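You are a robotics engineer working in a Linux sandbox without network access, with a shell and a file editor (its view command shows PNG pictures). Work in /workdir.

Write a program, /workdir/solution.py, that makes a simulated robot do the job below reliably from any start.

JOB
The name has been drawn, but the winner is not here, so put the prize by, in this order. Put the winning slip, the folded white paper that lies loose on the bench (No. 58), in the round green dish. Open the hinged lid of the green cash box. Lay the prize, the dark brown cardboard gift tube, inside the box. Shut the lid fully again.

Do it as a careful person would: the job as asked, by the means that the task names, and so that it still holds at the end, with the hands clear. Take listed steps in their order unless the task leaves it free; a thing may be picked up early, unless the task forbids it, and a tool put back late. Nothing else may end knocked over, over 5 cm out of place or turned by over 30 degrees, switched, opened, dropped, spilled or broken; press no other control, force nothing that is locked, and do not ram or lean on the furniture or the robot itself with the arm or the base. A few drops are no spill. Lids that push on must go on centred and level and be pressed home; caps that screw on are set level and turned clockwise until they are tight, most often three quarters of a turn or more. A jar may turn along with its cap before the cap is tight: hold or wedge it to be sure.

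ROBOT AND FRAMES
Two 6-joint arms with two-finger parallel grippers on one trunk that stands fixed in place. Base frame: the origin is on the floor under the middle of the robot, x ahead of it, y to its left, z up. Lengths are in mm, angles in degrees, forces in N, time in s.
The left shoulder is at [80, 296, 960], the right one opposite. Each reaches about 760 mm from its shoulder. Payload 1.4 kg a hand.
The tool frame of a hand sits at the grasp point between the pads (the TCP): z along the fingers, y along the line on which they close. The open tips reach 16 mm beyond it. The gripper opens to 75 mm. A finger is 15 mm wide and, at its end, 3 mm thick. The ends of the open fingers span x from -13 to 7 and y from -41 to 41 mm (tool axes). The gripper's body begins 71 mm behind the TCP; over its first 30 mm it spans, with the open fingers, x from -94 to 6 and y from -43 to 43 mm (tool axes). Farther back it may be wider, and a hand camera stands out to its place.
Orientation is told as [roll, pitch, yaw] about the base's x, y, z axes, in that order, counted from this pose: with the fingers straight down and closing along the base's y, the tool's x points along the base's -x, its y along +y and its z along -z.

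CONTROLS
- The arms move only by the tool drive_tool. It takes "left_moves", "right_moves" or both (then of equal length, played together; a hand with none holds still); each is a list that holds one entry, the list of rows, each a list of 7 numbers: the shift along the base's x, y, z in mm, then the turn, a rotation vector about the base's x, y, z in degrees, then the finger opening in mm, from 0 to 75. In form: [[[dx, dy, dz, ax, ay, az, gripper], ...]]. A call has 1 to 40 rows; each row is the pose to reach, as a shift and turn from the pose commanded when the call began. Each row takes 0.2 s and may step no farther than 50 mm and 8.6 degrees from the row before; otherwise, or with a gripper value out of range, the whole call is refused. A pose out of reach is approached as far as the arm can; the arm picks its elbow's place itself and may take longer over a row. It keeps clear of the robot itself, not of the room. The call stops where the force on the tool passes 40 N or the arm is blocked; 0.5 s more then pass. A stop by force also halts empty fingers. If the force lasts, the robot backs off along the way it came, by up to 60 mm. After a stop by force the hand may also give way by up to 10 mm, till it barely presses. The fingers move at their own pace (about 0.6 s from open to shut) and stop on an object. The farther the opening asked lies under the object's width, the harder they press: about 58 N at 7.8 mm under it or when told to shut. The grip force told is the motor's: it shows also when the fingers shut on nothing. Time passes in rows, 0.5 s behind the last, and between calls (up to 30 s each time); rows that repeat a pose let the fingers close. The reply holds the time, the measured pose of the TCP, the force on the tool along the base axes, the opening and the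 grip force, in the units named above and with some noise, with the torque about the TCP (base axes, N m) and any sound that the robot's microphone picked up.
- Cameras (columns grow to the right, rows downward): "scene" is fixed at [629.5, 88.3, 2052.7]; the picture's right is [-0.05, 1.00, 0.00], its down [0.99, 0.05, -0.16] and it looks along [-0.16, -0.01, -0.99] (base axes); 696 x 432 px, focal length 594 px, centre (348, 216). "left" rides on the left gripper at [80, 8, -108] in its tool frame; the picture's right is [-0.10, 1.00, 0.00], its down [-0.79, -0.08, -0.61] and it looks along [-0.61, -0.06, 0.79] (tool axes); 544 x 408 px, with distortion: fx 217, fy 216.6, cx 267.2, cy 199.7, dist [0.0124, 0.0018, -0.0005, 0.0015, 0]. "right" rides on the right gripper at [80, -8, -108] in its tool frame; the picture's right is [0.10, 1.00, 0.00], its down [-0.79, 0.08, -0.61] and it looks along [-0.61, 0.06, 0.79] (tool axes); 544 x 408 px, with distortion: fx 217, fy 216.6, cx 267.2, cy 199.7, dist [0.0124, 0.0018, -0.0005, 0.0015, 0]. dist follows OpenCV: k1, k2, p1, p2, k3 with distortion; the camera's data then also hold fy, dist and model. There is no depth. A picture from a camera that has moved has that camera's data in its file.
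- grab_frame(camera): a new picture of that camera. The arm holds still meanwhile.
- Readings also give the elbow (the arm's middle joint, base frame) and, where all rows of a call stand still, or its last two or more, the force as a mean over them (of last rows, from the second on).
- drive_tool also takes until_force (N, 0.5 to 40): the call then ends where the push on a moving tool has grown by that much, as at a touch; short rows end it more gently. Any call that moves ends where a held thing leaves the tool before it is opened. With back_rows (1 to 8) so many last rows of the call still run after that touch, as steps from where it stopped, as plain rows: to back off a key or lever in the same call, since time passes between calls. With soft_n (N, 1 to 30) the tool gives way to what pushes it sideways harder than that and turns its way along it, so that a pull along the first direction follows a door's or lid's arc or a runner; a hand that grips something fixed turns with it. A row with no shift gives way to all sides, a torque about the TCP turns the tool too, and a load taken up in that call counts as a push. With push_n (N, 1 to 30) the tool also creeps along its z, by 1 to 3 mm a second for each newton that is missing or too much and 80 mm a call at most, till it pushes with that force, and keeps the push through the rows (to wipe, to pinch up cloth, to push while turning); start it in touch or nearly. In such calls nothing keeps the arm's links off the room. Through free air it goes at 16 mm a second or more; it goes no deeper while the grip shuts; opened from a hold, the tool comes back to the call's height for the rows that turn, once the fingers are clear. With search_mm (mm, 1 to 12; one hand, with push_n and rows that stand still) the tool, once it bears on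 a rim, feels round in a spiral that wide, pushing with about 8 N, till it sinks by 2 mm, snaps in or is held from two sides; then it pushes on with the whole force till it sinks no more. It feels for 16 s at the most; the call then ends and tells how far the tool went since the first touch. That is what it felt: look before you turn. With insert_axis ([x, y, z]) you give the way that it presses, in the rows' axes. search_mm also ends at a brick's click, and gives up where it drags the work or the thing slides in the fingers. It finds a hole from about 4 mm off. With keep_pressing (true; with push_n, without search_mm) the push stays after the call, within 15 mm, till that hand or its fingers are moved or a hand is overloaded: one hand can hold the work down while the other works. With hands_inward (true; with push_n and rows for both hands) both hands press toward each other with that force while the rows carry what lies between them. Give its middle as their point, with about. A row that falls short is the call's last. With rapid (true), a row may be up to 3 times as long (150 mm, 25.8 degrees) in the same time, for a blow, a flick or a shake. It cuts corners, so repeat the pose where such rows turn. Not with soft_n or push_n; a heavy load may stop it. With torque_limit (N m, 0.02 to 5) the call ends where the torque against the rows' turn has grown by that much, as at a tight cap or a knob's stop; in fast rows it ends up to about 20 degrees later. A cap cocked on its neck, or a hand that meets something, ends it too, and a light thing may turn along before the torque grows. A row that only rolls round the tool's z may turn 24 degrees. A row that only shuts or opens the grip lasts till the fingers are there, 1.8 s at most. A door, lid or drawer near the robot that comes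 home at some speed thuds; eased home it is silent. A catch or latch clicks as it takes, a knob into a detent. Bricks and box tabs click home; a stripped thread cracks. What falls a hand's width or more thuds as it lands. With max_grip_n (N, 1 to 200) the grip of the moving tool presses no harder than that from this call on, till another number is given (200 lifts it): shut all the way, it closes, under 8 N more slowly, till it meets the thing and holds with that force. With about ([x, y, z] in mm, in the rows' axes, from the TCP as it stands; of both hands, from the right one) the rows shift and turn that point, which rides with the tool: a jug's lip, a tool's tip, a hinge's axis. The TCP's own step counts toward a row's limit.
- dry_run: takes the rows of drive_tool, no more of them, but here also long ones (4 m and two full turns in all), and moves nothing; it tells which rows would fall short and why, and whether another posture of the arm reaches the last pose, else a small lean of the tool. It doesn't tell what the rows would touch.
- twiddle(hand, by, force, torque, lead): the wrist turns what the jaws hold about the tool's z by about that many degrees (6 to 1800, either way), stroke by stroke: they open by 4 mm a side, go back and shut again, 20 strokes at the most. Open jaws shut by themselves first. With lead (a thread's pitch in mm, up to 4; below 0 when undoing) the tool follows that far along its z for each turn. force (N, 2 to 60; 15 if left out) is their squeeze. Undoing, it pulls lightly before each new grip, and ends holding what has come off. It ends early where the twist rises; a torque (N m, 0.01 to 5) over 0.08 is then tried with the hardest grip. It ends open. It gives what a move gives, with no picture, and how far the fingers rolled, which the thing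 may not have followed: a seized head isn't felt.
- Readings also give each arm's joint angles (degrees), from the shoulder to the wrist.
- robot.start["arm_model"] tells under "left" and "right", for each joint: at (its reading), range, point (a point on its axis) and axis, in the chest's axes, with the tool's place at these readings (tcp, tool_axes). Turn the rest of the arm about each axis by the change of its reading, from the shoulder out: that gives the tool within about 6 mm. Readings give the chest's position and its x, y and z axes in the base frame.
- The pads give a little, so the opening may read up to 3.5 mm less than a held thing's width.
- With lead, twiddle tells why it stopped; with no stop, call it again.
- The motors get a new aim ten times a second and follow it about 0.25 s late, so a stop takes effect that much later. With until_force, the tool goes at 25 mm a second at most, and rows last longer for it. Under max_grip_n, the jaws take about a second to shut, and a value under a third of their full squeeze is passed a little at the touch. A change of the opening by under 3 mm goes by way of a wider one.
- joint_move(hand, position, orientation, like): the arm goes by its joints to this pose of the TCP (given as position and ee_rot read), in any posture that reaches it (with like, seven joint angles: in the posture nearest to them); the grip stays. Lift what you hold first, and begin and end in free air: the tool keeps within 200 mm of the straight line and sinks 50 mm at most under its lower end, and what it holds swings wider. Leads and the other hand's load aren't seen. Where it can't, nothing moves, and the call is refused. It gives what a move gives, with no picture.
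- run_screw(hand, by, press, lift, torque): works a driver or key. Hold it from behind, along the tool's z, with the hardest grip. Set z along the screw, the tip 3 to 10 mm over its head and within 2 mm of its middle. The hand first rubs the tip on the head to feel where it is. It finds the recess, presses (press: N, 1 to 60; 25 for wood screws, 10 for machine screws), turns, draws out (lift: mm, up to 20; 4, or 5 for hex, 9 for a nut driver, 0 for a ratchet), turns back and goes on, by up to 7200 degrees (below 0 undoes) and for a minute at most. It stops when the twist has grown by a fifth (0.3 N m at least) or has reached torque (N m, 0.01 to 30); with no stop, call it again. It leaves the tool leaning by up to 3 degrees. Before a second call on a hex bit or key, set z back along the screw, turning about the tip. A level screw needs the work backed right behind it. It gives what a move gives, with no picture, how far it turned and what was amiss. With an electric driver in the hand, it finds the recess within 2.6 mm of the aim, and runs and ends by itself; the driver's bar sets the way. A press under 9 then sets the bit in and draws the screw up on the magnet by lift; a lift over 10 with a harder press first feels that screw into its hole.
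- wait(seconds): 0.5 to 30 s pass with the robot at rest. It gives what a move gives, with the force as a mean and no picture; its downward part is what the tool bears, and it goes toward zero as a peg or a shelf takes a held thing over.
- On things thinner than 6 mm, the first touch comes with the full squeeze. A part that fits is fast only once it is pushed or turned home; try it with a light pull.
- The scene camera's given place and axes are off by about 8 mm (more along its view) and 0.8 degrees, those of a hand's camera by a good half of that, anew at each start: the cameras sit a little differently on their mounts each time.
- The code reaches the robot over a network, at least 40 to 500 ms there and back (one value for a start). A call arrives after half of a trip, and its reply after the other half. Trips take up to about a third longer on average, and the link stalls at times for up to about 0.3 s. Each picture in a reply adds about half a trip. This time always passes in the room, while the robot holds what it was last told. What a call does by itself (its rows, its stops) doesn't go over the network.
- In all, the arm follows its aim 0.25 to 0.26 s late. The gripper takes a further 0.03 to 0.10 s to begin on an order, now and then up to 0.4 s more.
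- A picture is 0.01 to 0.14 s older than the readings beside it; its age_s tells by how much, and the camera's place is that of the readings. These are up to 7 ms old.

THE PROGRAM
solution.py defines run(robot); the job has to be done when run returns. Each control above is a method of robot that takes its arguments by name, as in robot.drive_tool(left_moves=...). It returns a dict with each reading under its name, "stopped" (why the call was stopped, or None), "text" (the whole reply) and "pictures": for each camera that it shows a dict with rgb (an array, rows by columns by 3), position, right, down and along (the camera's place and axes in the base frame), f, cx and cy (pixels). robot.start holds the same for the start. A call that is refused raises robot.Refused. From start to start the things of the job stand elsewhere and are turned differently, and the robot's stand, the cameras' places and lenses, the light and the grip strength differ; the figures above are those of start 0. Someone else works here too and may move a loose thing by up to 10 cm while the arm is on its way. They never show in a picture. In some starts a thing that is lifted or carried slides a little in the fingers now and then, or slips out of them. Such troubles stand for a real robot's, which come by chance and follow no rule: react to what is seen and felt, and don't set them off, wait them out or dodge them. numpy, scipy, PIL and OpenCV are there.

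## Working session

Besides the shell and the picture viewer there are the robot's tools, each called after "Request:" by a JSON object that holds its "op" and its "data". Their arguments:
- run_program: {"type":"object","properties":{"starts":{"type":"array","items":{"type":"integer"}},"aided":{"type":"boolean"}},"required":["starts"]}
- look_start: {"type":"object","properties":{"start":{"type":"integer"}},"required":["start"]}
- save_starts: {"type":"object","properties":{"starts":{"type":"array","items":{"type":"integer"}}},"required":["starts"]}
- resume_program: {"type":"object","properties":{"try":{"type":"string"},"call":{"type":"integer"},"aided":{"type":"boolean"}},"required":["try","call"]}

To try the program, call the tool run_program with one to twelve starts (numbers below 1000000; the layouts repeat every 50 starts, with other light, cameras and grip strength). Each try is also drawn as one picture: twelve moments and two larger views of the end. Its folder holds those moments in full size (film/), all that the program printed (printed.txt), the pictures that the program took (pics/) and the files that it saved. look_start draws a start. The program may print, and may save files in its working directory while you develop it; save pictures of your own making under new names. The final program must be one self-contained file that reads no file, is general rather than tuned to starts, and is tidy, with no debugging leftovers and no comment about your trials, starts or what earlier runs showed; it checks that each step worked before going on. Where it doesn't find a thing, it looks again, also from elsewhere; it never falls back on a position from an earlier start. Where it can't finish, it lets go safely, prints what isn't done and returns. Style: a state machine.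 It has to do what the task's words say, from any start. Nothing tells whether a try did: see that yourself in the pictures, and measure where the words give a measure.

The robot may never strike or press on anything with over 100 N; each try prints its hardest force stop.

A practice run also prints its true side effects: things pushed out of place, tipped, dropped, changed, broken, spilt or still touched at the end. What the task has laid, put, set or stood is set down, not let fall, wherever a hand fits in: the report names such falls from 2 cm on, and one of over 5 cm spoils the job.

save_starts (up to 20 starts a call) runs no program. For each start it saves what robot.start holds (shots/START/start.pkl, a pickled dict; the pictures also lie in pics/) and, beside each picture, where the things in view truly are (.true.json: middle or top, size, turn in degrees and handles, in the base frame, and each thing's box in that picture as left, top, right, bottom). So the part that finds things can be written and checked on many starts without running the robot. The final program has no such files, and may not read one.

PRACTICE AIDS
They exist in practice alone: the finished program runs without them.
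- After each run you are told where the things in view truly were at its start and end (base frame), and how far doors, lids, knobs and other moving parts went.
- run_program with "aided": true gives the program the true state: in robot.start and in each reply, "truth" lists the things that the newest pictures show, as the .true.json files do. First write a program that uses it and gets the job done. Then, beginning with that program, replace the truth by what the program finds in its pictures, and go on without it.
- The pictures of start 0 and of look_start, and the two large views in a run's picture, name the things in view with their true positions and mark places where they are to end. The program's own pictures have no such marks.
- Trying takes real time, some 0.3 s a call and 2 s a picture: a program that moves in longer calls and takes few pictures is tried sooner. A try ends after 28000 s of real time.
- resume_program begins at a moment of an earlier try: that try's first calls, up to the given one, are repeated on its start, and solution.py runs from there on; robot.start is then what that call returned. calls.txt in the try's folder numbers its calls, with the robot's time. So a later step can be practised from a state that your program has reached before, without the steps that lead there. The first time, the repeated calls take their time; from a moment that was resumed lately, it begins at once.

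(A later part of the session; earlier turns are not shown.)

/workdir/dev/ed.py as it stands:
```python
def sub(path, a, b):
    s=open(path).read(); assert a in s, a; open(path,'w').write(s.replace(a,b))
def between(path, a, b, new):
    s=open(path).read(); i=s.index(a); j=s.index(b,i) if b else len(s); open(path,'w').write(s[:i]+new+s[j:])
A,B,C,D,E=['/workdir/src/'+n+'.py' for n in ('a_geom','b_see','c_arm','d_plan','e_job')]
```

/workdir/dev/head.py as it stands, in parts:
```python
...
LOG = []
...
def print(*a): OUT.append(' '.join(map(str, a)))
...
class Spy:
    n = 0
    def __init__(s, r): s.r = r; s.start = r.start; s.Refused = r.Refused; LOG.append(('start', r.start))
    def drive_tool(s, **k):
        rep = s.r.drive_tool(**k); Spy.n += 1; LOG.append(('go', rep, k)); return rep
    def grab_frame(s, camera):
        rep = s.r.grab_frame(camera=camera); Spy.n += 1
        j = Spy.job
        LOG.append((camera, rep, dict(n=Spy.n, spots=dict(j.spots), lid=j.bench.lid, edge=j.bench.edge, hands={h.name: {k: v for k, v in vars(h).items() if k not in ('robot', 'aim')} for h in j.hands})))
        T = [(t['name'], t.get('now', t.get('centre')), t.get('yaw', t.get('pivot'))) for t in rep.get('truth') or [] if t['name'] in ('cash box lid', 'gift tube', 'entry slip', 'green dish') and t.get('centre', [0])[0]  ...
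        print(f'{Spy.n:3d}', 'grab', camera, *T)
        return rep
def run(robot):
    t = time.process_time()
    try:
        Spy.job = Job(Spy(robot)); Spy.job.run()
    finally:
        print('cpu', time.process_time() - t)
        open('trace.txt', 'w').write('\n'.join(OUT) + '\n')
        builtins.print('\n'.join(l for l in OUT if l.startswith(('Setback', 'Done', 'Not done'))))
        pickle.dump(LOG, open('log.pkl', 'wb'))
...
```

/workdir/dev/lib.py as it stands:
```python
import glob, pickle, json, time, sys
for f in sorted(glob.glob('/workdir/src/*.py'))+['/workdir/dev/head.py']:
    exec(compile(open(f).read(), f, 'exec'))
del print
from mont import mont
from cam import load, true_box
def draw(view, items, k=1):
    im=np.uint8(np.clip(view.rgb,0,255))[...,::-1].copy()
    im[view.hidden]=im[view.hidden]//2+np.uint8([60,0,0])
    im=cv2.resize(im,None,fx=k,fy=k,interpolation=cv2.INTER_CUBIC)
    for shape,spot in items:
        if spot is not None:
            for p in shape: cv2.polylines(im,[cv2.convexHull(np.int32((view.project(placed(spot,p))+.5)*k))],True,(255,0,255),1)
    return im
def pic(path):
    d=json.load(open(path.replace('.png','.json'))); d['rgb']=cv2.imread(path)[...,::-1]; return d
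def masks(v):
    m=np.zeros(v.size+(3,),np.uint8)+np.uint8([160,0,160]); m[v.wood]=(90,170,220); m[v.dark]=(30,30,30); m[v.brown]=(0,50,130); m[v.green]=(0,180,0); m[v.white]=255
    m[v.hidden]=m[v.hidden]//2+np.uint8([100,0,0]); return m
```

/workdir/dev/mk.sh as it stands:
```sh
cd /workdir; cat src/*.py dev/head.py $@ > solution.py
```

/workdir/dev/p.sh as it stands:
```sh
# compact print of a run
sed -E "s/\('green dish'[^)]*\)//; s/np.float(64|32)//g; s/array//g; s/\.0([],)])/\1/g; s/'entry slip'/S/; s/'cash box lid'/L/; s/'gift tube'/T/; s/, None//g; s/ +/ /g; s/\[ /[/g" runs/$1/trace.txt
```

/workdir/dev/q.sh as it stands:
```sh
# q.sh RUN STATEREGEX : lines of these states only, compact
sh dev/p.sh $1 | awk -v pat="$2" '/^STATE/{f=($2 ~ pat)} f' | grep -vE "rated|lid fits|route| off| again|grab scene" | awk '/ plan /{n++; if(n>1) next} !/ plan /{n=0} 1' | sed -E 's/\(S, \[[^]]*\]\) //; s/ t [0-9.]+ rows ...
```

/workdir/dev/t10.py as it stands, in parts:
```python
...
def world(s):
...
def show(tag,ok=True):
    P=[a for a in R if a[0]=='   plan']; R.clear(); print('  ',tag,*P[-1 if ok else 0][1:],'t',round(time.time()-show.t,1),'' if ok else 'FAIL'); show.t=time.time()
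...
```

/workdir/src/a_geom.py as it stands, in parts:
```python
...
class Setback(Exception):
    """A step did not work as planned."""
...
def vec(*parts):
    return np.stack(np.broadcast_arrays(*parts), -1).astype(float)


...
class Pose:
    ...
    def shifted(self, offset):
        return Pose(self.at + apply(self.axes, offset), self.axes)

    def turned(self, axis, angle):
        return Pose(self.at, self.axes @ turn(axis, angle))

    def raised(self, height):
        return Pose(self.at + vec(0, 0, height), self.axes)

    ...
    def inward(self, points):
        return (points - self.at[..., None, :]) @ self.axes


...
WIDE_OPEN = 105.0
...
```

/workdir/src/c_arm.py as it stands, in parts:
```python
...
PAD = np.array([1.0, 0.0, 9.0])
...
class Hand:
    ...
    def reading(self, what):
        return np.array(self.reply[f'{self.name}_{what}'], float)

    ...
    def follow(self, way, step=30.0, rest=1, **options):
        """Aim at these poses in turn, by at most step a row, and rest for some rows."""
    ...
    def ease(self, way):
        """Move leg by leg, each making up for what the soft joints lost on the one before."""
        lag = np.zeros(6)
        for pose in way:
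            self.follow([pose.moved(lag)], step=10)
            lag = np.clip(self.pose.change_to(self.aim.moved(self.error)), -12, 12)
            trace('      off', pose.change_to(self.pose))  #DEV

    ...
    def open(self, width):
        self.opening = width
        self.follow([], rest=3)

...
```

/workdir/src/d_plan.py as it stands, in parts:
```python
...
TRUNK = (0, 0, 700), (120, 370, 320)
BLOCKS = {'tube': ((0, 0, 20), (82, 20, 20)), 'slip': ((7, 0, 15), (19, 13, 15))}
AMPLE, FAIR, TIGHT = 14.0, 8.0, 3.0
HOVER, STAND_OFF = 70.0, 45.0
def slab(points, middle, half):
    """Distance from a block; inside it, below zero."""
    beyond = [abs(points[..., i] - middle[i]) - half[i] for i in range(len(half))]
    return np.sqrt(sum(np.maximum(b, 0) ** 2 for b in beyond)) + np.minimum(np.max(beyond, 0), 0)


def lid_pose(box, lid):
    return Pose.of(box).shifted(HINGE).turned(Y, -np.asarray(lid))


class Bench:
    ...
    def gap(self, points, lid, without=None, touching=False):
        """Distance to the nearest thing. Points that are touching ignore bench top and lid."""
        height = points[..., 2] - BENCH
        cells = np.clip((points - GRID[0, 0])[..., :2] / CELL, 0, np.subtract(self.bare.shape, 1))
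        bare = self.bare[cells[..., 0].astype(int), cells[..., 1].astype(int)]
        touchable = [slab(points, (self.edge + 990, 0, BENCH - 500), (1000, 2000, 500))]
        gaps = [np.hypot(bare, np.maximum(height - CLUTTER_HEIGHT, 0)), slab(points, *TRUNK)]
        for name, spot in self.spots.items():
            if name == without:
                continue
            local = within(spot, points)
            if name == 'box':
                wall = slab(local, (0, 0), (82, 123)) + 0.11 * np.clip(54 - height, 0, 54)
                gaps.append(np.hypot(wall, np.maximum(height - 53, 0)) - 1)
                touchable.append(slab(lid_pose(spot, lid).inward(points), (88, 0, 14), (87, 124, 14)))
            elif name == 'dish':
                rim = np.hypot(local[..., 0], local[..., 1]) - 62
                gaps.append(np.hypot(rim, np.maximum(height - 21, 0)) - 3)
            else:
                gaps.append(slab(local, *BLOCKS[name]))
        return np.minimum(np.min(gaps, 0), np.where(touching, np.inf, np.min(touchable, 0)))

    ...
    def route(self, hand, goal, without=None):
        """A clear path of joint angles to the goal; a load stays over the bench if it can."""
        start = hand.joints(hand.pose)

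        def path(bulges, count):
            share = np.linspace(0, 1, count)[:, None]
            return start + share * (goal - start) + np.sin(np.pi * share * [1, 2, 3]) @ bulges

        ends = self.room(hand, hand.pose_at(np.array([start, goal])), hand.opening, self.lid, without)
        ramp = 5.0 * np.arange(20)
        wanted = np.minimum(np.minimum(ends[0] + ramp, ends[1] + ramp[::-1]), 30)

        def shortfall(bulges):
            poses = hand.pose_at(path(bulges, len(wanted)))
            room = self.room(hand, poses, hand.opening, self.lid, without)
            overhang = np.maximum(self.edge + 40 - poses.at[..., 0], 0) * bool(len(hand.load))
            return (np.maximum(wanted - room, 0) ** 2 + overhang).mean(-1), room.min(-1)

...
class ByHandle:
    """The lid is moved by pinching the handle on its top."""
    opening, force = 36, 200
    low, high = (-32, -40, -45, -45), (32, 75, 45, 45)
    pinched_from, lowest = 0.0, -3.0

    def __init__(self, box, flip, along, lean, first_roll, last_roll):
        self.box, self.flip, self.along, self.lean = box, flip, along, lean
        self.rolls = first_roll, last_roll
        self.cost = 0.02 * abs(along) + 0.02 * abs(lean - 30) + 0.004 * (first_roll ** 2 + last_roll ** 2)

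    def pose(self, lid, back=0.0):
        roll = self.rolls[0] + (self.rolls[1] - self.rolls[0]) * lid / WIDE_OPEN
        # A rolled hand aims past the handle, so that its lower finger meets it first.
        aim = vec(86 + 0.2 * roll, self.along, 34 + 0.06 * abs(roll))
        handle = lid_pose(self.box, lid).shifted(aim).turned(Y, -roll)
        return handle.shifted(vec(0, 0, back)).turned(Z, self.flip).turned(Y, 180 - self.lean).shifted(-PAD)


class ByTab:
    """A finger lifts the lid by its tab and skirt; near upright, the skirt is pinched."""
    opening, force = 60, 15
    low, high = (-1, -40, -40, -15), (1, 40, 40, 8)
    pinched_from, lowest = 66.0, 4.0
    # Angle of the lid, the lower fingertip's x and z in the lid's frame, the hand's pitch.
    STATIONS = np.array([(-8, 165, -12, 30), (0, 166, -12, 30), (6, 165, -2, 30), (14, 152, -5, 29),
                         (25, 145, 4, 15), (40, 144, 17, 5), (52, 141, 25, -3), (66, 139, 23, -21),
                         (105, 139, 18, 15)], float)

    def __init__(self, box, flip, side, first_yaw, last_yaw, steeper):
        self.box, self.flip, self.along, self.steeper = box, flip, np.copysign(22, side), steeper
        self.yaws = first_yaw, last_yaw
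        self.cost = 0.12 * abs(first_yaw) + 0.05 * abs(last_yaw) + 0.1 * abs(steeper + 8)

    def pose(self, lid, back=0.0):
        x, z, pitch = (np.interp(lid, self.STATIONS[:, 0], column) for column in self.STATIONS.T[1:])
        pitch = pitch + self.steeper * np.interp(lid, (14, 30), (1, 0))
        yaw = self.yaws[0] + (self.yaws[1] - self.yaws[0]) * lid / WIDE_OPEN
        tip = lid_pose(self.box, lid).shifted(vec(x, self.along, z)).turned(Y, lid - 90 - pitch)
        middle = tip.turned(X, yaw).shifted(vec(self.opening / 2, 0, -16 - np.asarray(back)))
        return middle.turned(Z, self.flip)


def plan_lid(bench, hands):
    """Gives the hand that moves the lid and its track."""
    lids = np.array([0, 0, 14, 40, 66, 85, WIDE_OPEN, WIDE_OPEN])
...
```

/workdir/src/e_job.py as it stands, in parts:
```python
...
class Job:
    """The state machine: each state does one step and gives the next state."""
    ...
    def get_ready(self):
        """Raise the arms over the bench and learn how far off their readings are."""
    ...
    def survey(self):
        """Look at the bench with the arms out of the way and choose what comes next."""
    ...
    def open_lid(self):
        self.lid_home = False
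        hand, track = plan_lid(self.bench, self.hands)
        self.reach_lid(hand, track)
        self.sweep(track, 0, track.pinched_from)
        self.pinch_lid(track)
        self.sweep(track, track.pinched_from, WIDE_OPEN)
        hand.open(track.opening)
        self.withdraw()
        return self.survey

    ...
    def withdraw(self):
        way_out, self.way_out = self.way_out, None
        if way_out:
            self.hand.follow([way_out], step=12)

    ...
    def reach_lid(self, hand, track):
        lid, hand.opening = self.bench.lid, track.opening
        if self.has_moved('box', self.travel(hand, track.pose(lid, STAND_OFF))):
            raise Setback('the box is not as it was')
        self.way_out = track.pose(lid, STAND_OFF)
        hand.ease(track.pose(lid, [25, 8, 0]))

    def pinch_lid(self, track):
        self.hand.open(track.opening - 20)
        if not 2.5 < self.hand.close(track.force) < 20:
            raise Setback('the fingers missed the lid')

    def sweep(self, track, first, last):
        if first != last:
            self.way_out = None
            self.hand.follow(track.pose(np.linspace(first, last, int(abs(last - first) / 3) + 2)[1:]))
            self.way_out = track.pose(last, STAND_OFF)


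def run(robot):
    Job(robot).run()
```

```bash
cd /workdir && sh dev/q.sh 010_start17 'open_lid' | grep -E "plan|grab|n 37|open 7\.|match" | head -40; sh dev/q.sh 010_start2 'open_lid|shut_lid' | grep -E "plan|grab|n 37|open 7\."; ls runs/010_start17/film
```

```text
 plan ['left', 'ByHandle', -90] [-0. -14.2 27.4 -19.8] 8.5 14.1
 59 grab left (L, -0, [485, 225, 964]) (T, [491, 440, 930], -155)
 match [-9.3 10.7 -1. 1.7 -0.3 -0.8] agreement 0.92 14520
 65 l n 4 aim [562. 228. 999.] err [-4.6 -0.5 9.5] [0.3 -0.2 0.2] F [1. -2. 6.] open 7.3 52.2 slack 15 
 66 l n 37 aim [411. 238. 1035.] err [4.7 -6.7 19. ] [-2.3 -3.2 -1.7] F [4. -0. 3.] open 7.4 52.5 slack 14 
 plan ['right', 'ByHandle', 90] [-32. 72.3 1.8 -1.4] 9.8 11.3
 72 grab right (L, -0, [435, 226, 964]) (T, [491, 440, 930], -155)
 79 r n 37 aim [364. 203. 1037.] err [-1.4 -0. 0.5] [-0.4 0.2 0.2] F [-2. -2. 2.] open 7.7 51.6 slack 14 
 plan ['right', 'ByHandle', 90] [-22. 73.2 0.2 -0.1] 10.0 11.3
 86 grab right (L, -0, [422, 219, 964]) (T, [491, 440, 930], -155)
 93 r n 37 aim [350. 209. 1037.] err [-0.3 2. -2.6] [-0.5 1.2 0.8] F [1. 2. -0.] open 7.9 51.8 slack 13 
 plan ['right', 'ByHandle', 90] [-27.6 67.3 2.7 -1.8] 12.7 14.0
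100 grab right (L, -0, [428, 160, 964]) (T, [491, 440, 930], -155)
106 r n 4 aim [502. 138. 1012.] err [2.5 -0.6 -8.3] [-0.6 0.1 -0.4] F [5. 2. 0.] open 7.6 51.8 slack 22 
107 r n 37 aim [358. 137. 1037.] err [-0.4 0.5 -0.9] [-0.6 0.9 0.2] F [0. -0. 1.] open 7.4 51.7 slack 15 
 plan ['right', 'ByHandle', 90] [-22.3 72.8 -0.1 0.1] 10.2 11.5
114 grab right (L, -0, [417, 155, 964]) (T, [491, 440, 930], -155)
120 r n 4 aim [491. 135. 994.] err [1. -0.7 7.5] [0.4 -1.3 0.1] F [2. -0. 1.] open 7.9 52.4 slack 32 
121 r n 37 aim [347. 140. 1037.] err [-1.1 1.5 -4.4] [-0.9 1.5 0.8] F [1. 1. -0.] open 7.9 51.3 slack 14 
 plan ['right', 'ByHandle', 90] [-28.8 47.3 15.7 -24.1] 9.8 14.2
128 grab right (L, -0, [408, 152, 964]) (T, [491, 440, 930], -155)
 match [-11. 18.8 -2.1 -0.7 -2.9 0.8] agreement 0.97 1959
134 r n 4 aim [482. 124. 999.] err [-1.6 1.2 6.6] [0.7 0.2 0.3] F [1. 1. 3.] open 7.7 51.4 slack 19 
135 r n 37 aim [333. 135. 1034.] err [7.2 -7.1 17.3] [1.6 -1.8 -2. ] F [2. -1. 4.] open 7.5 52.2 slack 36 
 plan ['left', 'ByHandle', -90] [-1.6 -0.3 19.7 -25.6] 9.2 14.0
141 grab left (L, -0, [369, 140, 964]) (T, [491, 440, 930], -155)
 match [-9.5 10.2 -0.8 1.7 -0.9 -1.2] agreement 0.86 6220
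147 l n 4 aim [446. 139. 1002.] err [-4.9 -1.2 6.2] [-0. 0.2 -0.1] F [-2. -0. 3.] open 7.8 52.3 slack 15 
148 l n 37 aim [295. 161. 1035.] err [0.7 -3.4 12.8] [-0.6 -1.1 -0.3] F [2. -3. 2.] open 7.8 51.9 slack 9 
 plan ['left', 'ByHandle', 90] [0. 46.5 -0.1 -8.4] 13.4 14.1
 29 grab left (L, -0, [493, 221, 964]) (T, [494, 336, 930], 175)
 35 l n 4 aim [468. 151. 1005.] err [1.4 0.2 0.1] [0.2 -0.1 0.1] F [2. 0. 0.] open 7.5 53.8 slack 51 
 36 l n 37 aim [478. 299. 1036.] err [4. 0.7 3.9] [-0.3 0.2 0.7] F [3. 0. 2.] open 7.6 54.0 slack 8 
 plan ['left', 'ByHandle', 90] [-0.3 46.3 -0.6 -9.4] 13.3 14.3
 61 grab left (L, 105, [490, 224, 964]) (T, [470, 134, 934], -152)
 67 l n 4 aim [473. 302. 1039.] err [2.2 3.4 -1.6] [-0.3 0.4 0.4] F [2. 0. -0.] open 7.6 53.4 slack 9 
 68 l n 37 aim [465. 155. 1005.] err [-5.1 -1.4 3.5] [-1.7 0.3 0.6] F [-5. 2. -2.] open 7.6 54.1 slack 50 ['heard: click']
00_0s.png
01_25s.png
02_58s.png
03_89s.png
04_130s.png
05_152s.png
06_217s.png
07_248s.png
08_317s.png
09_385s.png
10_448s.png
11_467s.png
```

View /workdir/runs/010_start17/film.png

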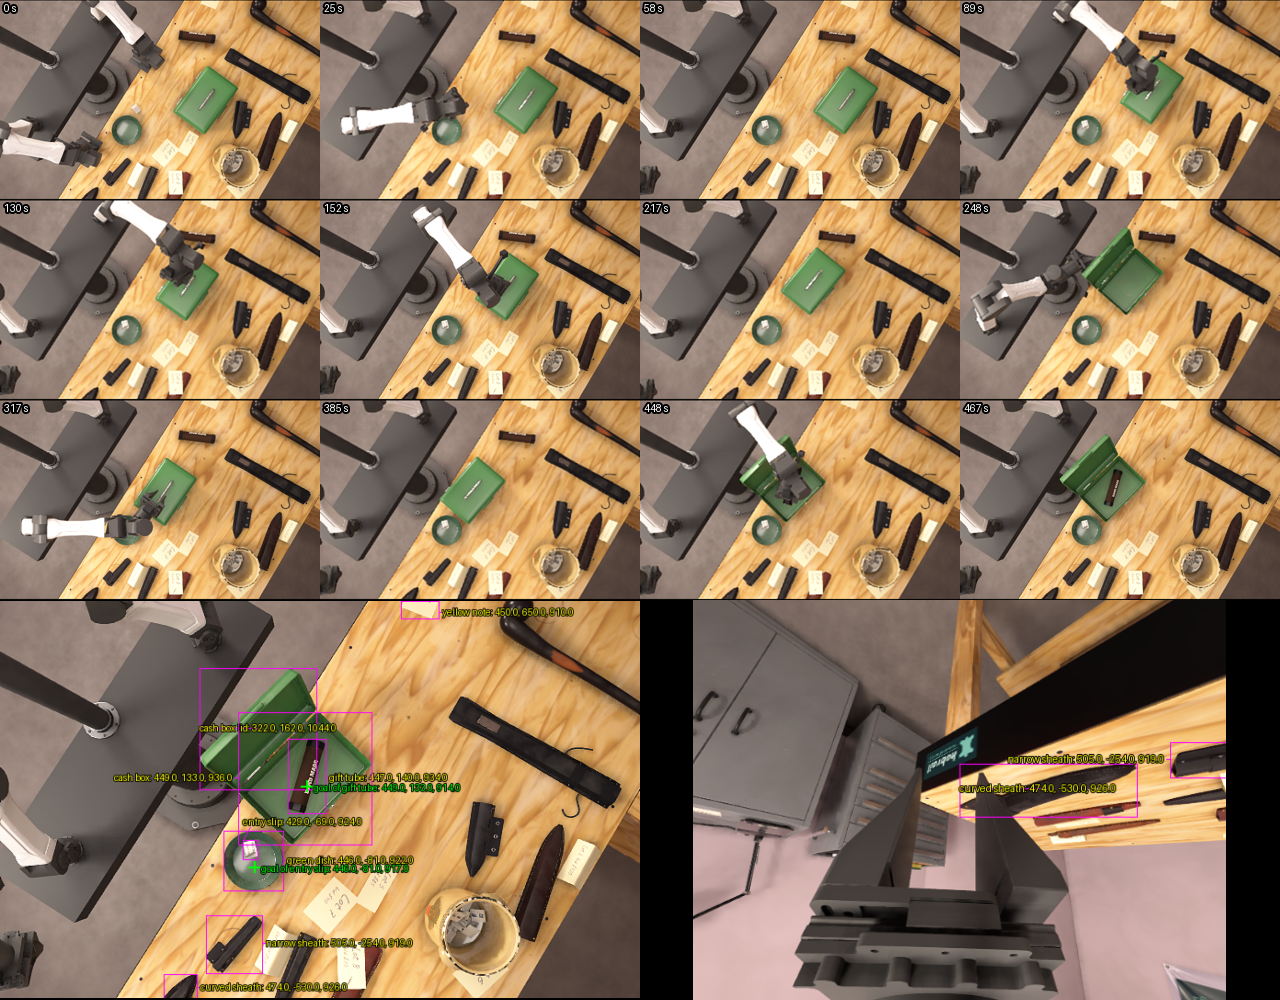

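```bash
cd /workdir && cat > /tmp/e.py <<'EOF'
import sys; sys.path.insert(0,'/workdir/dev')
from ed import *
H='/workdir/dev/head.py'
sub(H,"    def __init__(s, r): s.r = r; s.start = r.start; s.Refused = r.Refused; LOG.append(('start', r.start))",'''    resumed = False
    def __init__(s, r):
        s.r = r; s.start = r.start; s.Refused = r.Refused
        if len(r.start.get('pictures') or {}) < 3 or r.start['t'] > 1:
            Spy.resumed = True
            rows = [[[0, 0, 0, 0, 0, 0, 75]] * 3]
            s.start = dict(r.drive_tool(left_moves=rows, right_moves=rows))
            s.start['pictures'] = {c: r.grab_frame(camera=c)['pictures'][c] for c in ('left', 'right', 'scene')}
            Spy.n = 4
        LOG.append(('start', s.start))''')
sub(H,"Spy.job = Job(Spy(robot)); Spy.job.run()","Spy.job = Job(Spy(robot)); Spy.job.slip_in_dish = Spy.resumed; Spy.job.run()")
EOF
python /tmp/e.py; cat > dev/x1.py <<'EOF'
def xrun(self):
    self.get_ready(); self.survey()
    for force in (12, 200):
        hand = self.hands[0]
        track = ByHandle(self.spots['box'], -90, 0, -14, 25, -22); track.force = force
        self.reach_lid(hand, track); self.pinch_lid(track)
        L = [0, 10, 30, 50, 70, 90, 105]
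        try:
            for a, b in zip(L + L[-2::-1], L[1:] + L[-2::-1]):
                self.sweep(track, a, b); print('want', b); self.robot.grab_frame(camera='left')
        except Setback as e: print(e)
        hand.open(36); self.withdraw(); self.survey()
Job.run = xrun
EOF
sh dev/mk.sh dev/x1.py; sh dev/p.sh 010_start17 | grep -A22 "^ 85 r" | cut -c1-170
```

```text
 85 r t 231.9 rows 29 aim [493. 191. 1047.] err [1.2 -2.5 8.1] [0.2 -0.4 -0.5] F [-8. -6. -2.] open 35.8 0.0 slack 20 
 86 grab right (S, [429, -69, 924]) (L, -0, [422, 219, 964]) (T, [491, 440, 930], -155)
 87 grab scene (S, [429, -69, 924]) (L, -0, [422, 219, 964]) (T, [491, 440, 930], -155)
 lid fits {0.0: (([497.9, 218.9, -7.4]), (6383))} 0.98
 box again [497.6 221.3 -7.2] [497.3 220.8 -7.4]
 88 r t 233.8 rows 3 aim [493. 191. 1027.] err [0.7 -0.8 7.1] [0.1 -0.2 -0.4] F [4. 3. 3.] open 35.8 0.0 slack 25 
 off [0.7 -0.8 7.1 0.1 -0.2 -0.4]
 89 r t 235.3 rows 4 aim [493. 191. 1003.] err [0.7 -0.5 10.3] [0.3 -0.4 -0.6] F [0. 0. 2.] open 35.8 0.1 slack 30 
 off [0. 0.2 3.3 0.1 -0.2 -0.3]
 90 r t 236.5 rows 3 aim [493. 191. 991.] err [0.9 0.2 11. ] [0.5 -0.6 -0.5] F [0. 0. 2.] open 35.8 0.0 slack 31 
 off [0.2 0.7 0.7 0.2 -0.2 0.1]
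 91 r t 237.9 rows 3 aim [493. 191. 991.] err [0.3 0.4 9.9] [0.7 -0.6 -0.2] F [0. -1. 1.] open 15.5 0.1 slack 32 
 92 r t 239.6 rows 4 aim [493. 191. 991.] err [1.6 0.2 10.2] [0.6 -1.5 0.1] F [2. 0. 1.] open 8.0 51.4 slack 32 
 93 r t 247.6 rows 37 aim [350. 209. 1037.] err [-0.3 2. -2.6] [-0.5 1.2 0.8] F [1. 2. -0.] open 7.9 51.8 slack 13 
 94 r t 249.4 rows 3 aim [350. 209. 1037.] err [-2. 1.8 1.4] [0.4 0.4 0.6] F [0. 0. 2.] open 35.7 0.0 slack 13 
 95 r t 251.1 rows 5 aim [307. 215. 1026.] err [2.5 -0.1 -0.3] [-0.4 0.4 0.2] F [1. 1. 1.] open 35.7 0.1 slack 12 
STATE survey
 route right [13.9 20. ] ((0), (13.863895643833914)) [4.3 8.4 -3.5 -1. 4.3 -2.7]
 96 r t 259.9 rows 38 aim [213. -443. 1097.] err [2.3 -3.2 3.3] [-0.9 -0.7 0.1] F [1. 1. 4.] open 35.7 0.1 slack 20 ['heard: click']
 97 r t 261.3 rows 4 aim [169. -422. 1042.] err [2.9 -2. 2.6] [-1. -0.4 0.3] F [0. 0. 3.] open 35.7 0.0 slack 11 
 98 grab scene (S, [429, -69, 924]) (L, -0, [428, 160, 964]) (T, [491, 440, 930], -155)
 lid fits {0.0: (([503.2, 171.5, 0.1]), (10425)), 105.0: (([502.6, 174. , 0.1]), (4871.5))} 0.98
 rated [(0.94, [439, -65, -58])]
```

Request:
{"op": "resume_program", "data": {"try": "010_start16", "call": 45, "aided": true}}

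```text
start 16: the program ran to its end; ended at 178 s after 49 calls; force stops 0; side effects: cash box was pushed out of place; picture: runs/011_start16/film.png
truly, at the start (base frame, mm): entry slip middle [482.0, -80.0, 918.0], its own corners [[458.0, -85.0, 910.0], [470.0, -90.0, 939.0], [479.0, -65.0, 939.0], [467.0, -61.0, 910.0]], 61% lying open; green dish middle [576.0, -132.0, 922.0], turned -88.0 degrees; cash box lid middle [561.0, 260.0, 986.0], turned to -0.0 degrees (shut 0.0, open 105.0); gift tube middle [421.0, 204.0, 930.0], turned 96.0 degrees; cash box middle [559.0, 260.0, 936.0], turned 87.0 degrees; narrow sheath middle [555.0, -354.0, 919.0], turned -99.0 degrees; yellow note middle [646.0, -324.0, 919.0], its own corners [[611.0, -278.0, 910.0], [620.0, -377.0, 910.0], [681.0, -372.0, 910.0], [672.0, -272.0, 910.0]], 94% lying open; yellow note middle [500.0, 550.0, 910.0], its own corners [[454.0, 595.0, 910.0], [472.0, 492.0, 910.0], [547.0, 505.0, 910.0], [528.0, 608.0, 910.0]], 100% lying open; short sheath middle [703.0, -349.0, 918.0], turned 99.0 degrees; yellow note middle [696.0, -176.0, 910.0], its own corners [[668.0, -118.0, 910.0], [650.0, -221.0, 910.0], [724.0, -234.0, 910.0], [743.0, -131.0, 911.0]], 100% lying open; curved sheath middle [524.0, -630.0, 926.0], turned -79.0 degrees
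truly, at the end (base frame, mm): entry slip middle [577.0, -126.0, 924.0], its own corners [[563.0, -102.0, 915.0], [564.0, -136.0, 949.0], [589.0, -129.0, 949.0], [589.0, -101.0, 914.0]], 66% lying open; green dish middle [576.0, -132.0, 922.0], turned -88.0 degrees; cash box lid middle [504.0, 255.0, 986.0], turned to -0.0 degrees (shut 0.0, open 105.0); gift tube middle [487.0, 67.0, 930.0], turned 163.0 degrees; yellow note middle [500.0, 550.0, 910.0], its own corners [[454.0, 595.0, 910.0], [472.0, 492.0, 910.0], [547.0, 505.0, 910.0], [528.0, 608.0, 910.0]], 100% lying open; cash box middle [502.0, 255.0, 936.0], turned 85.0 degrees; narrow sheath middle [555.0, -354.0, 919.0], turned -99.0 degrees; curved sheath middle [524.0, -630.0, 926.0], turned -79.0 degrees; yellow note middle [500.0, 700.0, 910.0], its own corners [[484.0, 761.0, 910.0], [446.0, 668.0, 910.0], [517.0, 639.0, 910.0], [554.0, 732.0, 910.0]], 100% lying open
truly, parts that move: cash box lid turns from 0 (shut) to 105 (open) degrees: -0 at the start, -0 to 41.8 on the way, -0 at the end
```

```bash
cd /workdir && sh dev/p.sh 011_start16 | grep -vE "rated|lid fits|route| off| again|grab scene|spots" | sed -E 's/\(S, \[[^]]*\]\) //; s/\(T, .*//; s/ t [0-9.]+ rows/ n/' | tail -n +11| cut -c1-170
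```

```text
 13 grab left (L, -0, [473, 264, 964]) 
 match [-7.2 3.9 -2.7 0.8 0.6 0.7] agreement 0.9 10189
 15 l n 4 aim [544. 264. 1030.] err [-4. -3.2 2.4] [0.1 -0.7 0. ] F [0. -0. 1.] open 35.7 0.0 slack 15 
 16 l n 4 aim [555. 267. 1012.] err [-4.4 -1.2 2.3] [0.7 -0.5 0.3] F [-4. 0. -0.] open 35.7 0.0 slack 17 
 17 l n 2 aim [559. 265. 1005.] err [-4. -1.2 9. ] [0.8 -1.3 0.2] F [-5. 2. -1.] open 36.0 0.0 slack 18 
 18 l n 3 aim [559. 265. 1005.] err [-7.3 -1.1 5.4] [0.6 -0.2 0.5] F [2. -3. 5.] open 17.8 0.7 slack 17 
 19 l n 4 aim [559. 265. 1005.] err [-10.6 -1.2 3.3] [0.7 0.7 0.6] F [-4. 1. 1.] open 8.0 39.7 slack 16 
 20 l n 5 aim [546. 264. 1022.] err [0.9 -2.6 -11.9] [-0.1 0.5 0.3] F [7. -1. 1.] open 7.9 38.5 slack 28 
want 10
 21 grab left (L, -0, [475, 264, 964]) 
 22 l n 8 aim [521. 265. 1045.] err [-2.3 -5.3 -33.3] [-0.9 4.7 -0.8] F [8. -1. -4.] open 7.4 37.2 slack 37 
want 30
 23 grab left (L, 0.5, [449, 263, 964]) 
 24 l n 8 aim [490. 266. 1057.] err [1.7 -5. -17.8] [-1. 2.3 -0.5] F [8. -1. -2.] open 7.3 38.3 slack 37 
want 50
 25 grab left (L, 23.2, [446, 263, 964]) 
 26 l n 8 aim [456. 267. 1059.] err [7. -2.4 -4. ] [-0.2 3.8 0.3] F [-2. 1. -3.] open 0.6 0.0 slack 37 stopped in row 7 (left hand): the held thing left the tool; the com
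the left arm stopped short: stopped in row 7 (left hand): the held thing left the tool; the commanded pose is now the measured one
 27 l n 3 aim [463. 265. 1055.] err [0.1 0.3 0.2] [-0. 0. -0.] F [-2. 0. -1.] open 35.5 0.0 slack 37 
 28 l n 22 aim [171. 445. 1041.] err [1.9 -0.4 -2.1] [-0. 0.6 -0.4] F [2. -0. -3.] open 35.5 0.0 slack 10 
 30 l n 24 aim [508. 262. 1048.] err [-1.8 3. 3.3] [-0. -0.3 0.4] F [-0. 1. -0.] open 35.5 0.1 slack 14 
 31 grab left (L, -0, [446, 263, 964]) 
 match [-7.5 5.9 -2.5 0.8 0.6 0.9] agreement 0.89 8138
 33 l n 4 aim [517. 262. 1030.] err [0.4 2.2 8.3] [-0.1 -0.7 0.6] F [-1. -1. 2.] open 35.5 0.0 slack 17 
 34 l n 4 aim [523. 259. 1006.] err [0.4 1.8 8.3] [0.1 -1. 0.7] F [-1. 0. 2.] open 35.5 0.0 slack 22 
 35 l n 2 aim [527. 259. 999.] err [-2. 2.7 14.7] [0.4 -1. 0.5] F [-8. 3. 1.] open 35.5 0.1 slack 21 
 36 l n 3 aim [527. 259. 999.] err [-3.6 1.8 10.9] [0.4 -0.1 0.4] F [-1. 0. 3.] open 15.9 0.7 slack 21 
 37 l n 4 aim [527. 259. 999.] err [-6.2 2.1 9.5] [0.3 0.6 0.6] F [-5. 1. 1.] open 7.7 53.7 slack 20 
 38 l n 5 aim [518. 261. 1022.] err [0.8 -1.2 -12. ] [-0.5 2.3 0.2] F [8. -2. 1.] open 7.5 54.6 slack 28 
want 10
 39 grab left (L, -0, [447, 263, 964]) 
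 40 l n 8 aim [493. 263. 1045.] err [-3. -4.6 -33.1] [-1.1 6. -1.1] F [7. -1. -5.] open 7.2 54.2 slack 37 
want 30
 41 grab left (L, 0.4, [421, 263, 965]) 
 42 l n 8 aim [462. 265. 1057.] err [2.7 -4.9 -20.5] [-1. 3.4 -1. ] F [8. -0. -3.] open 7.7 54.0 slack 37 
want 50
 43 grab left (L, 20.7, [416, 263, 964]) 
 44 l n 8 aim [429. 266. 1059.] err [6.8 -4. -4.6] [-1.3 0.7 -0.9] F [7. 0. -0.] open 7.7 54.3 slack 34 
want 70
 45 grab left (L, 41.8, [416, 263, 964]) 
 46 l n 8 aim [397. 268. 1049.] err [15. -2. 2.7] [0. 5.1 -0.3] F [-1. 1. -2.] open 0.0 40.3 slack 23 stopped in row 6 (left hand): the held thing left the tool; the comm
the left arm stopped short: stopped in row 6 (left hand): the held thing left the tool; the commanded pose is now the measured one
 47 l n 3 aim [412. 266. 1052.] err [0. -0.3 0. ] [0. -0. 0.] F [-2. 1. -1.] open 36.2 0.1 slack 23 
 48 l n 22 aim [171. 447. 1042.] err [2. -0.1 -2.3] [-0. 0.3 -0.4] F [1. -1. -2.] open 36.2 0.0 slack 10 
cpu 4.847312700000001
```

```bash
cd /workdir && cat > /tmp/e.py <<'EOF'
import sys; sys.path.insert(0,'/workdir/dev')
from ed import *
between(D,'''    def pose(self, lid, back=0.0):
        roll =''','\n\nclass ByTab','''    def roll(self, lid):
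        return self.rolls[0] + (self.rolls[1] - self.rolls[0]) * lid / WIDE_OPEN

    def pose(self, lid, back=0.0, past=0.0):
        handle = lid_pose(self.box, lid).shifted(vec(86 + past, self.along, 34)).turned(Y, -self.roll(lid))
        return handle.shifted(vec(0, 0, back)).turned(Z, self.flip).turned(Y, 180 - self.lean).shifted(-PAD)

    def approach(self, lid):
        """A rolled hand aims past the handle, so that its lower finger meets it first."""
        roll = self.roll(lid)
        return self.pose(lid, np.array([25, 8, 0]) + 0.07 * abs(roll), 0.22 * roll)
''')
sub(D,'''        return middle.turned(Z, self.flip)
''','''        return middle.turned(Z, self.flip)

    def approach(self, lid):
        return self.pose(lid, [25, 8, 0])
''')
sub(D,'(32, 75, 45, 45)','(32, 55, 45, 45)')
sub(E,'hand.ease(track.pose(lid, [25, 8, 0]))','hand.ease(track.approach(lid))')
sub(D,'''                touchable.append(slab(lid_pose(spot, lid).inward(points), (88, 0, 14), (87, 124, 14)))
''','''                local = lid_pose(spot, lid).inward(points)
                touchable += [slab(local, *BLOCKS['lid']), slab(local, *BLOCKS['handle'])]
''')
sub(D,"(19, 13, 15))}","(19, 13, 15)),\n          'lid': ((88, 0, 14), (87, 124, 14)), 'handle': ((86, 0, 32), (4, 40, 7))}")
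between(E,'    def sweep(self','\n\ndef run(robot)','''    def unlatch(self, track):
        """Pull the handle straight up until the catch lets go; gives the lid's angle then."""
        start = self.hand.pose
        for pull in range(20, 70, 7):
            self.hand.follow([start.raised(pull)], step=10)
            rise = self.hand.pose.at[2] - start.at[2]
            if rise > 9:
                lids = np.arange(50.0)
                heights = track.pose(lids).at[:, 2]
                return np.interp(rise, heights - heights[0], lids)
        raise Setback('the lid does not come up')

    def sweep(self, track, first, last):
        """Follow the track between two angles of the lid, at first with the pull that the arm has now."""
        if first != last:
            hand, self.way_out = self.hand, None
            shares = np.linspace(0, 1, int(abs(last - first) / 3) + 2)[1:]
            pull = (hand.aim.at - hand.reading('position'))[2] * isinstance(track, ByHandle) * (last > first)
            hand.follow(track.pose(first + shares * (last - first)).raised(pull * (1 - shares) ** 2))
            self.way_out = track.pose(last, STAND_OFF)
''')
sub(E,'self.sweep(track, track.pinched_from, WIDE_OPEN)','self.sweep(track, track.pinched_from or self.unlatch(track), WIDE_OPEN)')
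sub(D,'ramp = 5.0 * np.arange(20)','ramp = 4.0 * np.arange(30)')
EOF
python /tmp/e.py; cat > dev/x1.py <<'EOF'
def xrun(self):
    self.get_ready(); self.survey()
    for last in (105, 105, 95):
        hand = self.hands[0]
        track = ByHandle(self.spots['box'], -90, 0, -14, 25, -22)
        try:
            self.reach_lid(hand, track); self.pinch_lid(track)
            a = self.unlatch(track); print('lid', a); self.robot.grab_frame(camera='left')
            self.sweep(track, a, last); self.robot.grab_frame(camera='scene')
            self.sweep(track, last, 0); self.robot.grab_frame(camera='left')
        except Setback as e: print(e)
        hand.open(36); self.withdraw(); self.survey()
Job.run = xrun
EOF
sh dev/mk.sh dev/x1.py; cat > dev/t19.py <<'EOF'
from t10 import *
for s in range(int(sys.argv[1]),50,2):
    B,H,T=world(s); del B.spots['slip']; show.t=time.time(); print(s,B.spots['box'],end='')
    try: p=plan_lid(B,H)
    except Setback as e: p=None
    show('',p)
EOF
```

```text
(no output)
```

Request:
{"op": "resume_program", "data": {"try": "010_start16", "call": 45, "aided": true}}

```text
start 16: the program ran to its end; ended at 196 s after 53 calls; force stops 0; side effects: none; picture: runs/012_start16/film.png
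truly, at the start (base frame, mm): entry slip middle [482.0, -80.0, 918.0], its own corners [[458.0, -85.0, 910.0], [470.0, -90.0, 939.0], [479.0, -65.0, 939.0], [467.0, -61.0, 910.0]], 61% lying open; green dish middle [576.0, -132.0, 922.0], turned -88.0 degrees; cash box lid middle [561.0, 260.0, 986.0], turned to -0.0 degrees (shut 0.0, open 105.0); gift tube middle [421.0, 204.0, 930.0], turned 96.0 degrees; cash box middle [559.0, 260.0, 936.0], turned 87.0 degrees; narrow sheath middle [555.0, -354.0, 919.0], turned -99.0 degrees; yellow note middle [646.0, -324.0, 919.0], its own corners [[611.0, -278.0, 910.0], [620.0, -377.0, 910.0], [681.0, -372.0, 910.0], [672.0, -272.0, 910.0]], 94% lying open; yellow note middle [500.0, 550.0, 910.0], its own corners [[454.0, 595.0, 910.0], [472.0, 492.0, 910.0], [547.0, 505.0, 910.0], [528.0, 608.0, 910.0]], 100% lying open; short sheath middle [703.0, -349.0, 918.0], turned 99.0 degrees; yellow note middle [696.0, -176.0, 910.0], its own corners [[668.0, -118.0, 910.0], [650.0, -221.0, 910.0], [724.0, -234.0, 910.0], [743.0, -131.0, 911.0]], 100% lying open; curved sheath middle [524.0, -630.0, 926.0], turned -79.0 degrees
truly, at the end (base frame, mm): entry slip middle [577.0, -126.0, 924.0], its own corners [[563.0, -102.0, 915.0], [564.0, -136.0, 949.0], [589.0, -129.0, 949.0], [589.0, -101.0, 914.0]], 66% lying open; green dish middle [576.0, -132.0, 922.0], turned -88.0 degrees; cash box lid middle [553.0, 257.0, 986.0], turned to -0.0 degrees (shut 0.0, open 105.0); gift tube middle [487.0, 67.0, 930.0], turned 163.0 degrees; yellow note middle [500.0, 550.0, 910.0], its own corners [[454.0, 595.0, 910.0], [472.0, 492.0, 910.0], [547.0, 505.0, 910.0], [528.0, 608.0, 910.0]], 100% lying open; narrow sheath middle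 [555.0, -354.0, 919.0], turned -99.0 degrees; curved sheath middle [524.0, -630.0, 926.0], turned -79.0 degrees; cash box middle [551.0, 257.0, 936.0], turned 87.0 degrees; yellow note middle [500.0, 700.0, 910.0], its own corners [[484.0, 761.0, 910.0], [446.0, 668.0, 910.0], [517.0, 639.0, 910.0], [554.0, 732.0, 910.0]], 100% lying open
truly, parts that move: cash box lid turns from 0 (shut) to 105 (open) degrees: -0 at the start, -0 to 6.2 on the way, -0 at the end
```

```bash
cd /workdir && sh dev/p.sh 012_start16 | grep -vE "rated|lid fits|route| off| again|spots|match|open 3" | sed -E 's/\(S, \[[^]]*\]\) //; s/\(T, .*//; s/ t [0-9.]+ rows/ n/' | tail -n +9| cut -c1-150; (OMP_NUM_THREADS=1 python dev/t19.py 0 > /tmp/a & OMP_NUM_THREADS=1 python dev/t19.py 1 > /tmp/b; wait); sort -n /tmp/a /tmp/b | tr -s ' ' | tr -d "',"
```

```text
 13 grab left (L, -0, [473, 264, 964]) 
 14 grab scene (L, -0, [473, 264, 964]) 
 18 l n 3 aim [560. 266. 1006.] err [-9.5 -1.9 3.8] [0.6 0.4 0.5] F [-1. -0. 2.] open 16.1 0.6 slack 17 
 19 l n 4 aim [560. 266. 1006.] err [-11.6 -1.3 2.4] [0.6 1. 0.6] F [-0. -1. 4.] open 7.5 54.4 slack 17 
 20 l n 4 aim [549. 264. 1028.] err [-4.8 -2.8 -14.2] [-0.5 1.3 0.2] F [-6. 4. -6.] open 7.5 54.0 slack 13 
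 21 l n 2 aim [549. 264. 1035.] err [-6.9 -2.8 -16.2] [-0.4 2.2 0.2] F [-6. 3. -7.] open 7.5 54.1 slack 10 
lid 7.607062040370415
 22 grab left (L, 6.2, [473, 263, 964]) 
 23 l n 34 aim [404. 269. 1039.] err [111.8 -6.2 8.2] [1.2 41.1 0.2] F [4. -2. 2.] open 0.0 41.3 slack 37 stopped in row 10 (left hand): the held thin
the left arm stopped short: stopped in row 10 (left hand): the held thing left the tool; the commanded pose is now the measured one
 26 grab scene (L, -0, [461, 262, 964]) 
 28 grab left (L, -0, [461, 262, 964]) 
 29 grab scene (L, -0, [461, 262, 964]) 
 33 l n 3 aim [543. 262. 1002.] err [-4.8 -0.8 8.9] [-0.1 0.2 -0.4] F [-4. 0. 1.] open 16.0 0.6 slack 19 
 34 l n 4 aim [543. 262. 1002.] err [-2.6 -1.3 11.5] [0. -0.8 -0.1] F [-2. 0. 2.] open 0.0 41.0 slack 20 
the fingers missed the lid
 38 grab scene (L, -0, [464, 262, 964]) 
 40 grab left (L, -0, [464, 262, 964]) 
 41 grab scene (L, -0, [464, 262, 964]) 
 45 l n 3 aim [546. 266. 1000.] err [-4.7 -3.6 9.2] [-0.3 -0.1 -0.2] F [-3. -1. 3.] open 16.2 0.6 slack 20 
 46 l n 4 aim [546. 266. 1000.] err [-6.8 -3.3 7.8] [-0.4 0.6 -0.1] F [-4. -1. 2.] open 7.6 53.5 slack 19 
 47 l n 4 aim [539. 262. 1028.] err [-3.1 -2.3 -14.6] [-0.9 2.1 0.1] F [-5. 2. -7.] open 7.6 54.0 slack 14 
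 48 l n 2 aim [539. 262. 1035.] err [-4.8 -1.8 -16.8] [-0.9 3. 0.1] F [-6. 2. -7.] open 7.2 54.2 slack 11 
lid 7.169362868415963
 49 grab left (L, 4.9, [465, 262, 964]) 
 50 l n 31 aim [408. 268. 1049.] err [120.7 -7.1 -15.8] [1.4 46. -0.2] F [-6. 2. -3.] open 0.1 40.8 slack 27 stopped in row 4 (left hand): the held th
the left arm stopped short: stopped in row 4 (left hand): the held thing left the tool; the commanded pose is now the measured one
 53 grab scene (L, -0, [465, 262, 964]) 
cpu 8.60313981
0 [587. 185. 142.] [left ByTab -90] [ 1. -0. 0. -8.] 6.5 6.5 t 16.6 
1 [ 583. 63. -178.] [left ByTab 90] [-1. 0. 0. -8.] 6.5 6.5 t 16.5 
2 [486. 135. -95.] [left ByHandle 90] [ -0. 46. -1. -10.] 13.3 14.2 t 4.5 
3 [519. 55. -80.] [left ByHandle 90] [ 0. 39. 1. -9.] 13.5 14.1 t 4.9 
4 [563. 103. 178.] [left ByTab -90] [ 1. -0. 0. -8.] 6.5 6.5 t 16.6 
5 [616. 159. 175.] [left ByTab 90] [ 1. 0. 0. -8.] 6.5 6.5 t 17.1 
6 [584. 166. -68.] [left ByHandle 90] [-0. 43. 2. -8.] 13.5 14.0 t 4.2 
7 [555. 155. -91.] [left ByHandle 90] [ 0. 41. 0. -10.] 13.4 14.1 t 4.3 
8 [542. 171. -2.] [left ByHandle -90] [ -0. -4. 25. -21.] 9.2 14.2 t 4.3 
9 [605. 68. 80.] [right ByHandle -90] [32. 55. 19. -4.] 11.4 14.0 t 4.3 
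10 [637. 193. -96.] [left ByHandle 90] [ -0. 47. -1. -10.] 13.3 14.4 t 4.5 
11 [571. 86. 159.] [left ByTab -90] [-1. 0. 0. -8.] 6.5 6.5 t 18.4 
12 [574. 127. -81.] [left ByHandle 90] [-0. 41. 1. -7.] 13.6 14.0 t 4.4 
13 [533. 43. -31.] [right ByHandle 90] [ -0. 47. 6. -16.] 12.5 14.1 t 4.1 
14 [ 518. 228. -177.] [left ByTab 90] [ 1. 0. -11. -8.] 4.7 5.2 t 17.0 
15 [ 535. 131. -101.] [left ByHandle 90] [ 0. 47. -0. -10.] 13.3 14.1 t 4.2 
16 [559. 260. -3.] [left ByHandle 90] [ 0. 30. 25. -27.] 8.5 14.1 t 4.1 
17 [668. 212. -5.] [left ByHandle -90] [ -0. 27. 35. -10.] 8.5 14.0 t 4.4 
18 [527. 172. -1.] [right ByHandle 90] [-32. 55. 20. -16.] 10.2 14.0 t 4.4 
19 [542. 171. -5.] [right ByHandle 90] [-32. 55. 21. -7.] 10.0 13.1 t 4.5 
20 [592. 153. -84.] [left ByHandle 90] [ -0. 42. 0. -10.] 13.4 14.2 t 4.3 
21 [589. 44. -97.] [left ByHandle 90] [-2. 47. 2. -6.] 13.4 14.2 t 4.2 
22 [577. 116. 28.] [left ByHandle -90] [ 0. 46. 4. -8.] 13.3 14.1 t 4.3 
23 [ 510. 80. -100.] [left ByHandle 90] [-0. 46. 0. -9.] 13.4 14.0 t 4.2 
24 [604. 74. 81.] [right ByHandle -90] [32. 55. 19. -5.] 11.3 14.0 t 4.3 
25 [521. 121. -83.] [left ByHandle 90] [ 0. 35. 1. -10.] 13.5 14.0 t 4.2 
26 [528. 188. -18.] [left ByHandle -90] [ -3. 30. 25. -27.] 8.6 14.1 t 4.2 
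27 [673. -75. -5.] [right ByHandle 90] [-32. 35. 35. -9.] 8.0 14.0 t 4.2 
28 [574. 132. 81.] [left ByHandle -90] [ 7. 55. 2. -10.] 8.4 9.5 t 4.2 
29 [589. 70. -77.] [left ByHandle 90] [-5. 49. 3. -6.] 13.3 14.1 t 4.5 
30 [ 494. 53. -179.] [right ByTab 90] [ 1. 0. 7. -8.] 6.1 6.5 t 17.8 
31 [531. 161. -77.] [left ByHandle 90] [ -0. 33. 0. -11.] 13.5 14.0 t 4.2 
32 [622. 137. 79.] [left ByHandle -90] [ 10. 52. -0. -10.] 13.0 14.1 t 4.4 
33 [672. 59. 76.] [right ByHandle -90] [ 32. 55. 32. -11.] 2.3 8.1 t 4.3 
34 [ 525. 71. -101.] [left ByHandle 90] [-0. 45. -0. -9.] 13.4 14.0 t 4.1 
35 [532. 109. -91.] [left ByHandle 90] [-0. 45. 0. -8.] 13.5 14.1 t 4.2 
36 [563. 173. 36.] [left ByHandle -90] [ 0. 40. 1. -9.] 13.4 14.1 t 4.0 
37 [569. 88. 179.] [left ByTab 90] [-0. 0. -0. -8.] 6.5 6.5 t 17.3 
38 [439. 248. -81.] [left ByHandle 90] [-12. 55. 0. -11.] 12.7 14.0 t 4.4 
39 [ 453. 47. -104.] [left ByHandle 90] [ 0. 44. -0. -10.] 13.3 14.0 t 4.2 
40 [ 582. 176. -107.] [left ByHandle 90] [-11. 55. -0. -10.] 12.9 14.1 t 4.2 
41 [540. 35. 177.] [left ByTab 90] [-1. 0. 0. -8.] 6.5 6.5 t 16.2 
42 [620. 246. 104.] [right ByHandle 90] [ 32. -40. 45. 0.] -50.8 -40.6 t 17.1 FAIL
43 [585. 198. -87.] [left ByHandle 90] [ 0. 45. 0. -9.] 13.4 14.3 t 4.1 
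44 [487. 178. -37.] [left ByHandle 90] [ 0. 7. 19. -22.] 10.2 14.0 t 4.1 
45 [620. 131. -87.] [left ByHandle 90] [-1. 47. 2. -6.] 13.5 14.1 t 4.1 
46 [602. 158. -12.] [left ByHandle -90] [ -1. -14. 30. -14.] 8.9 14.0 t 4.0 
47 [462. 144. -86.] [left ByHandle 90] [ 0. 41. -0. -12.] 13.2 14.1 t 4.1 
48 [ 546. 146. -102.] [left ByHandle 90] [ -5. 49. -0. -10.] 13.1 14.1 t 4.0 
49 [588. 180. 166.] [left ByTab 90] [-0. 0. -0. -8.] 6.5 6.5 t 15.6 
```

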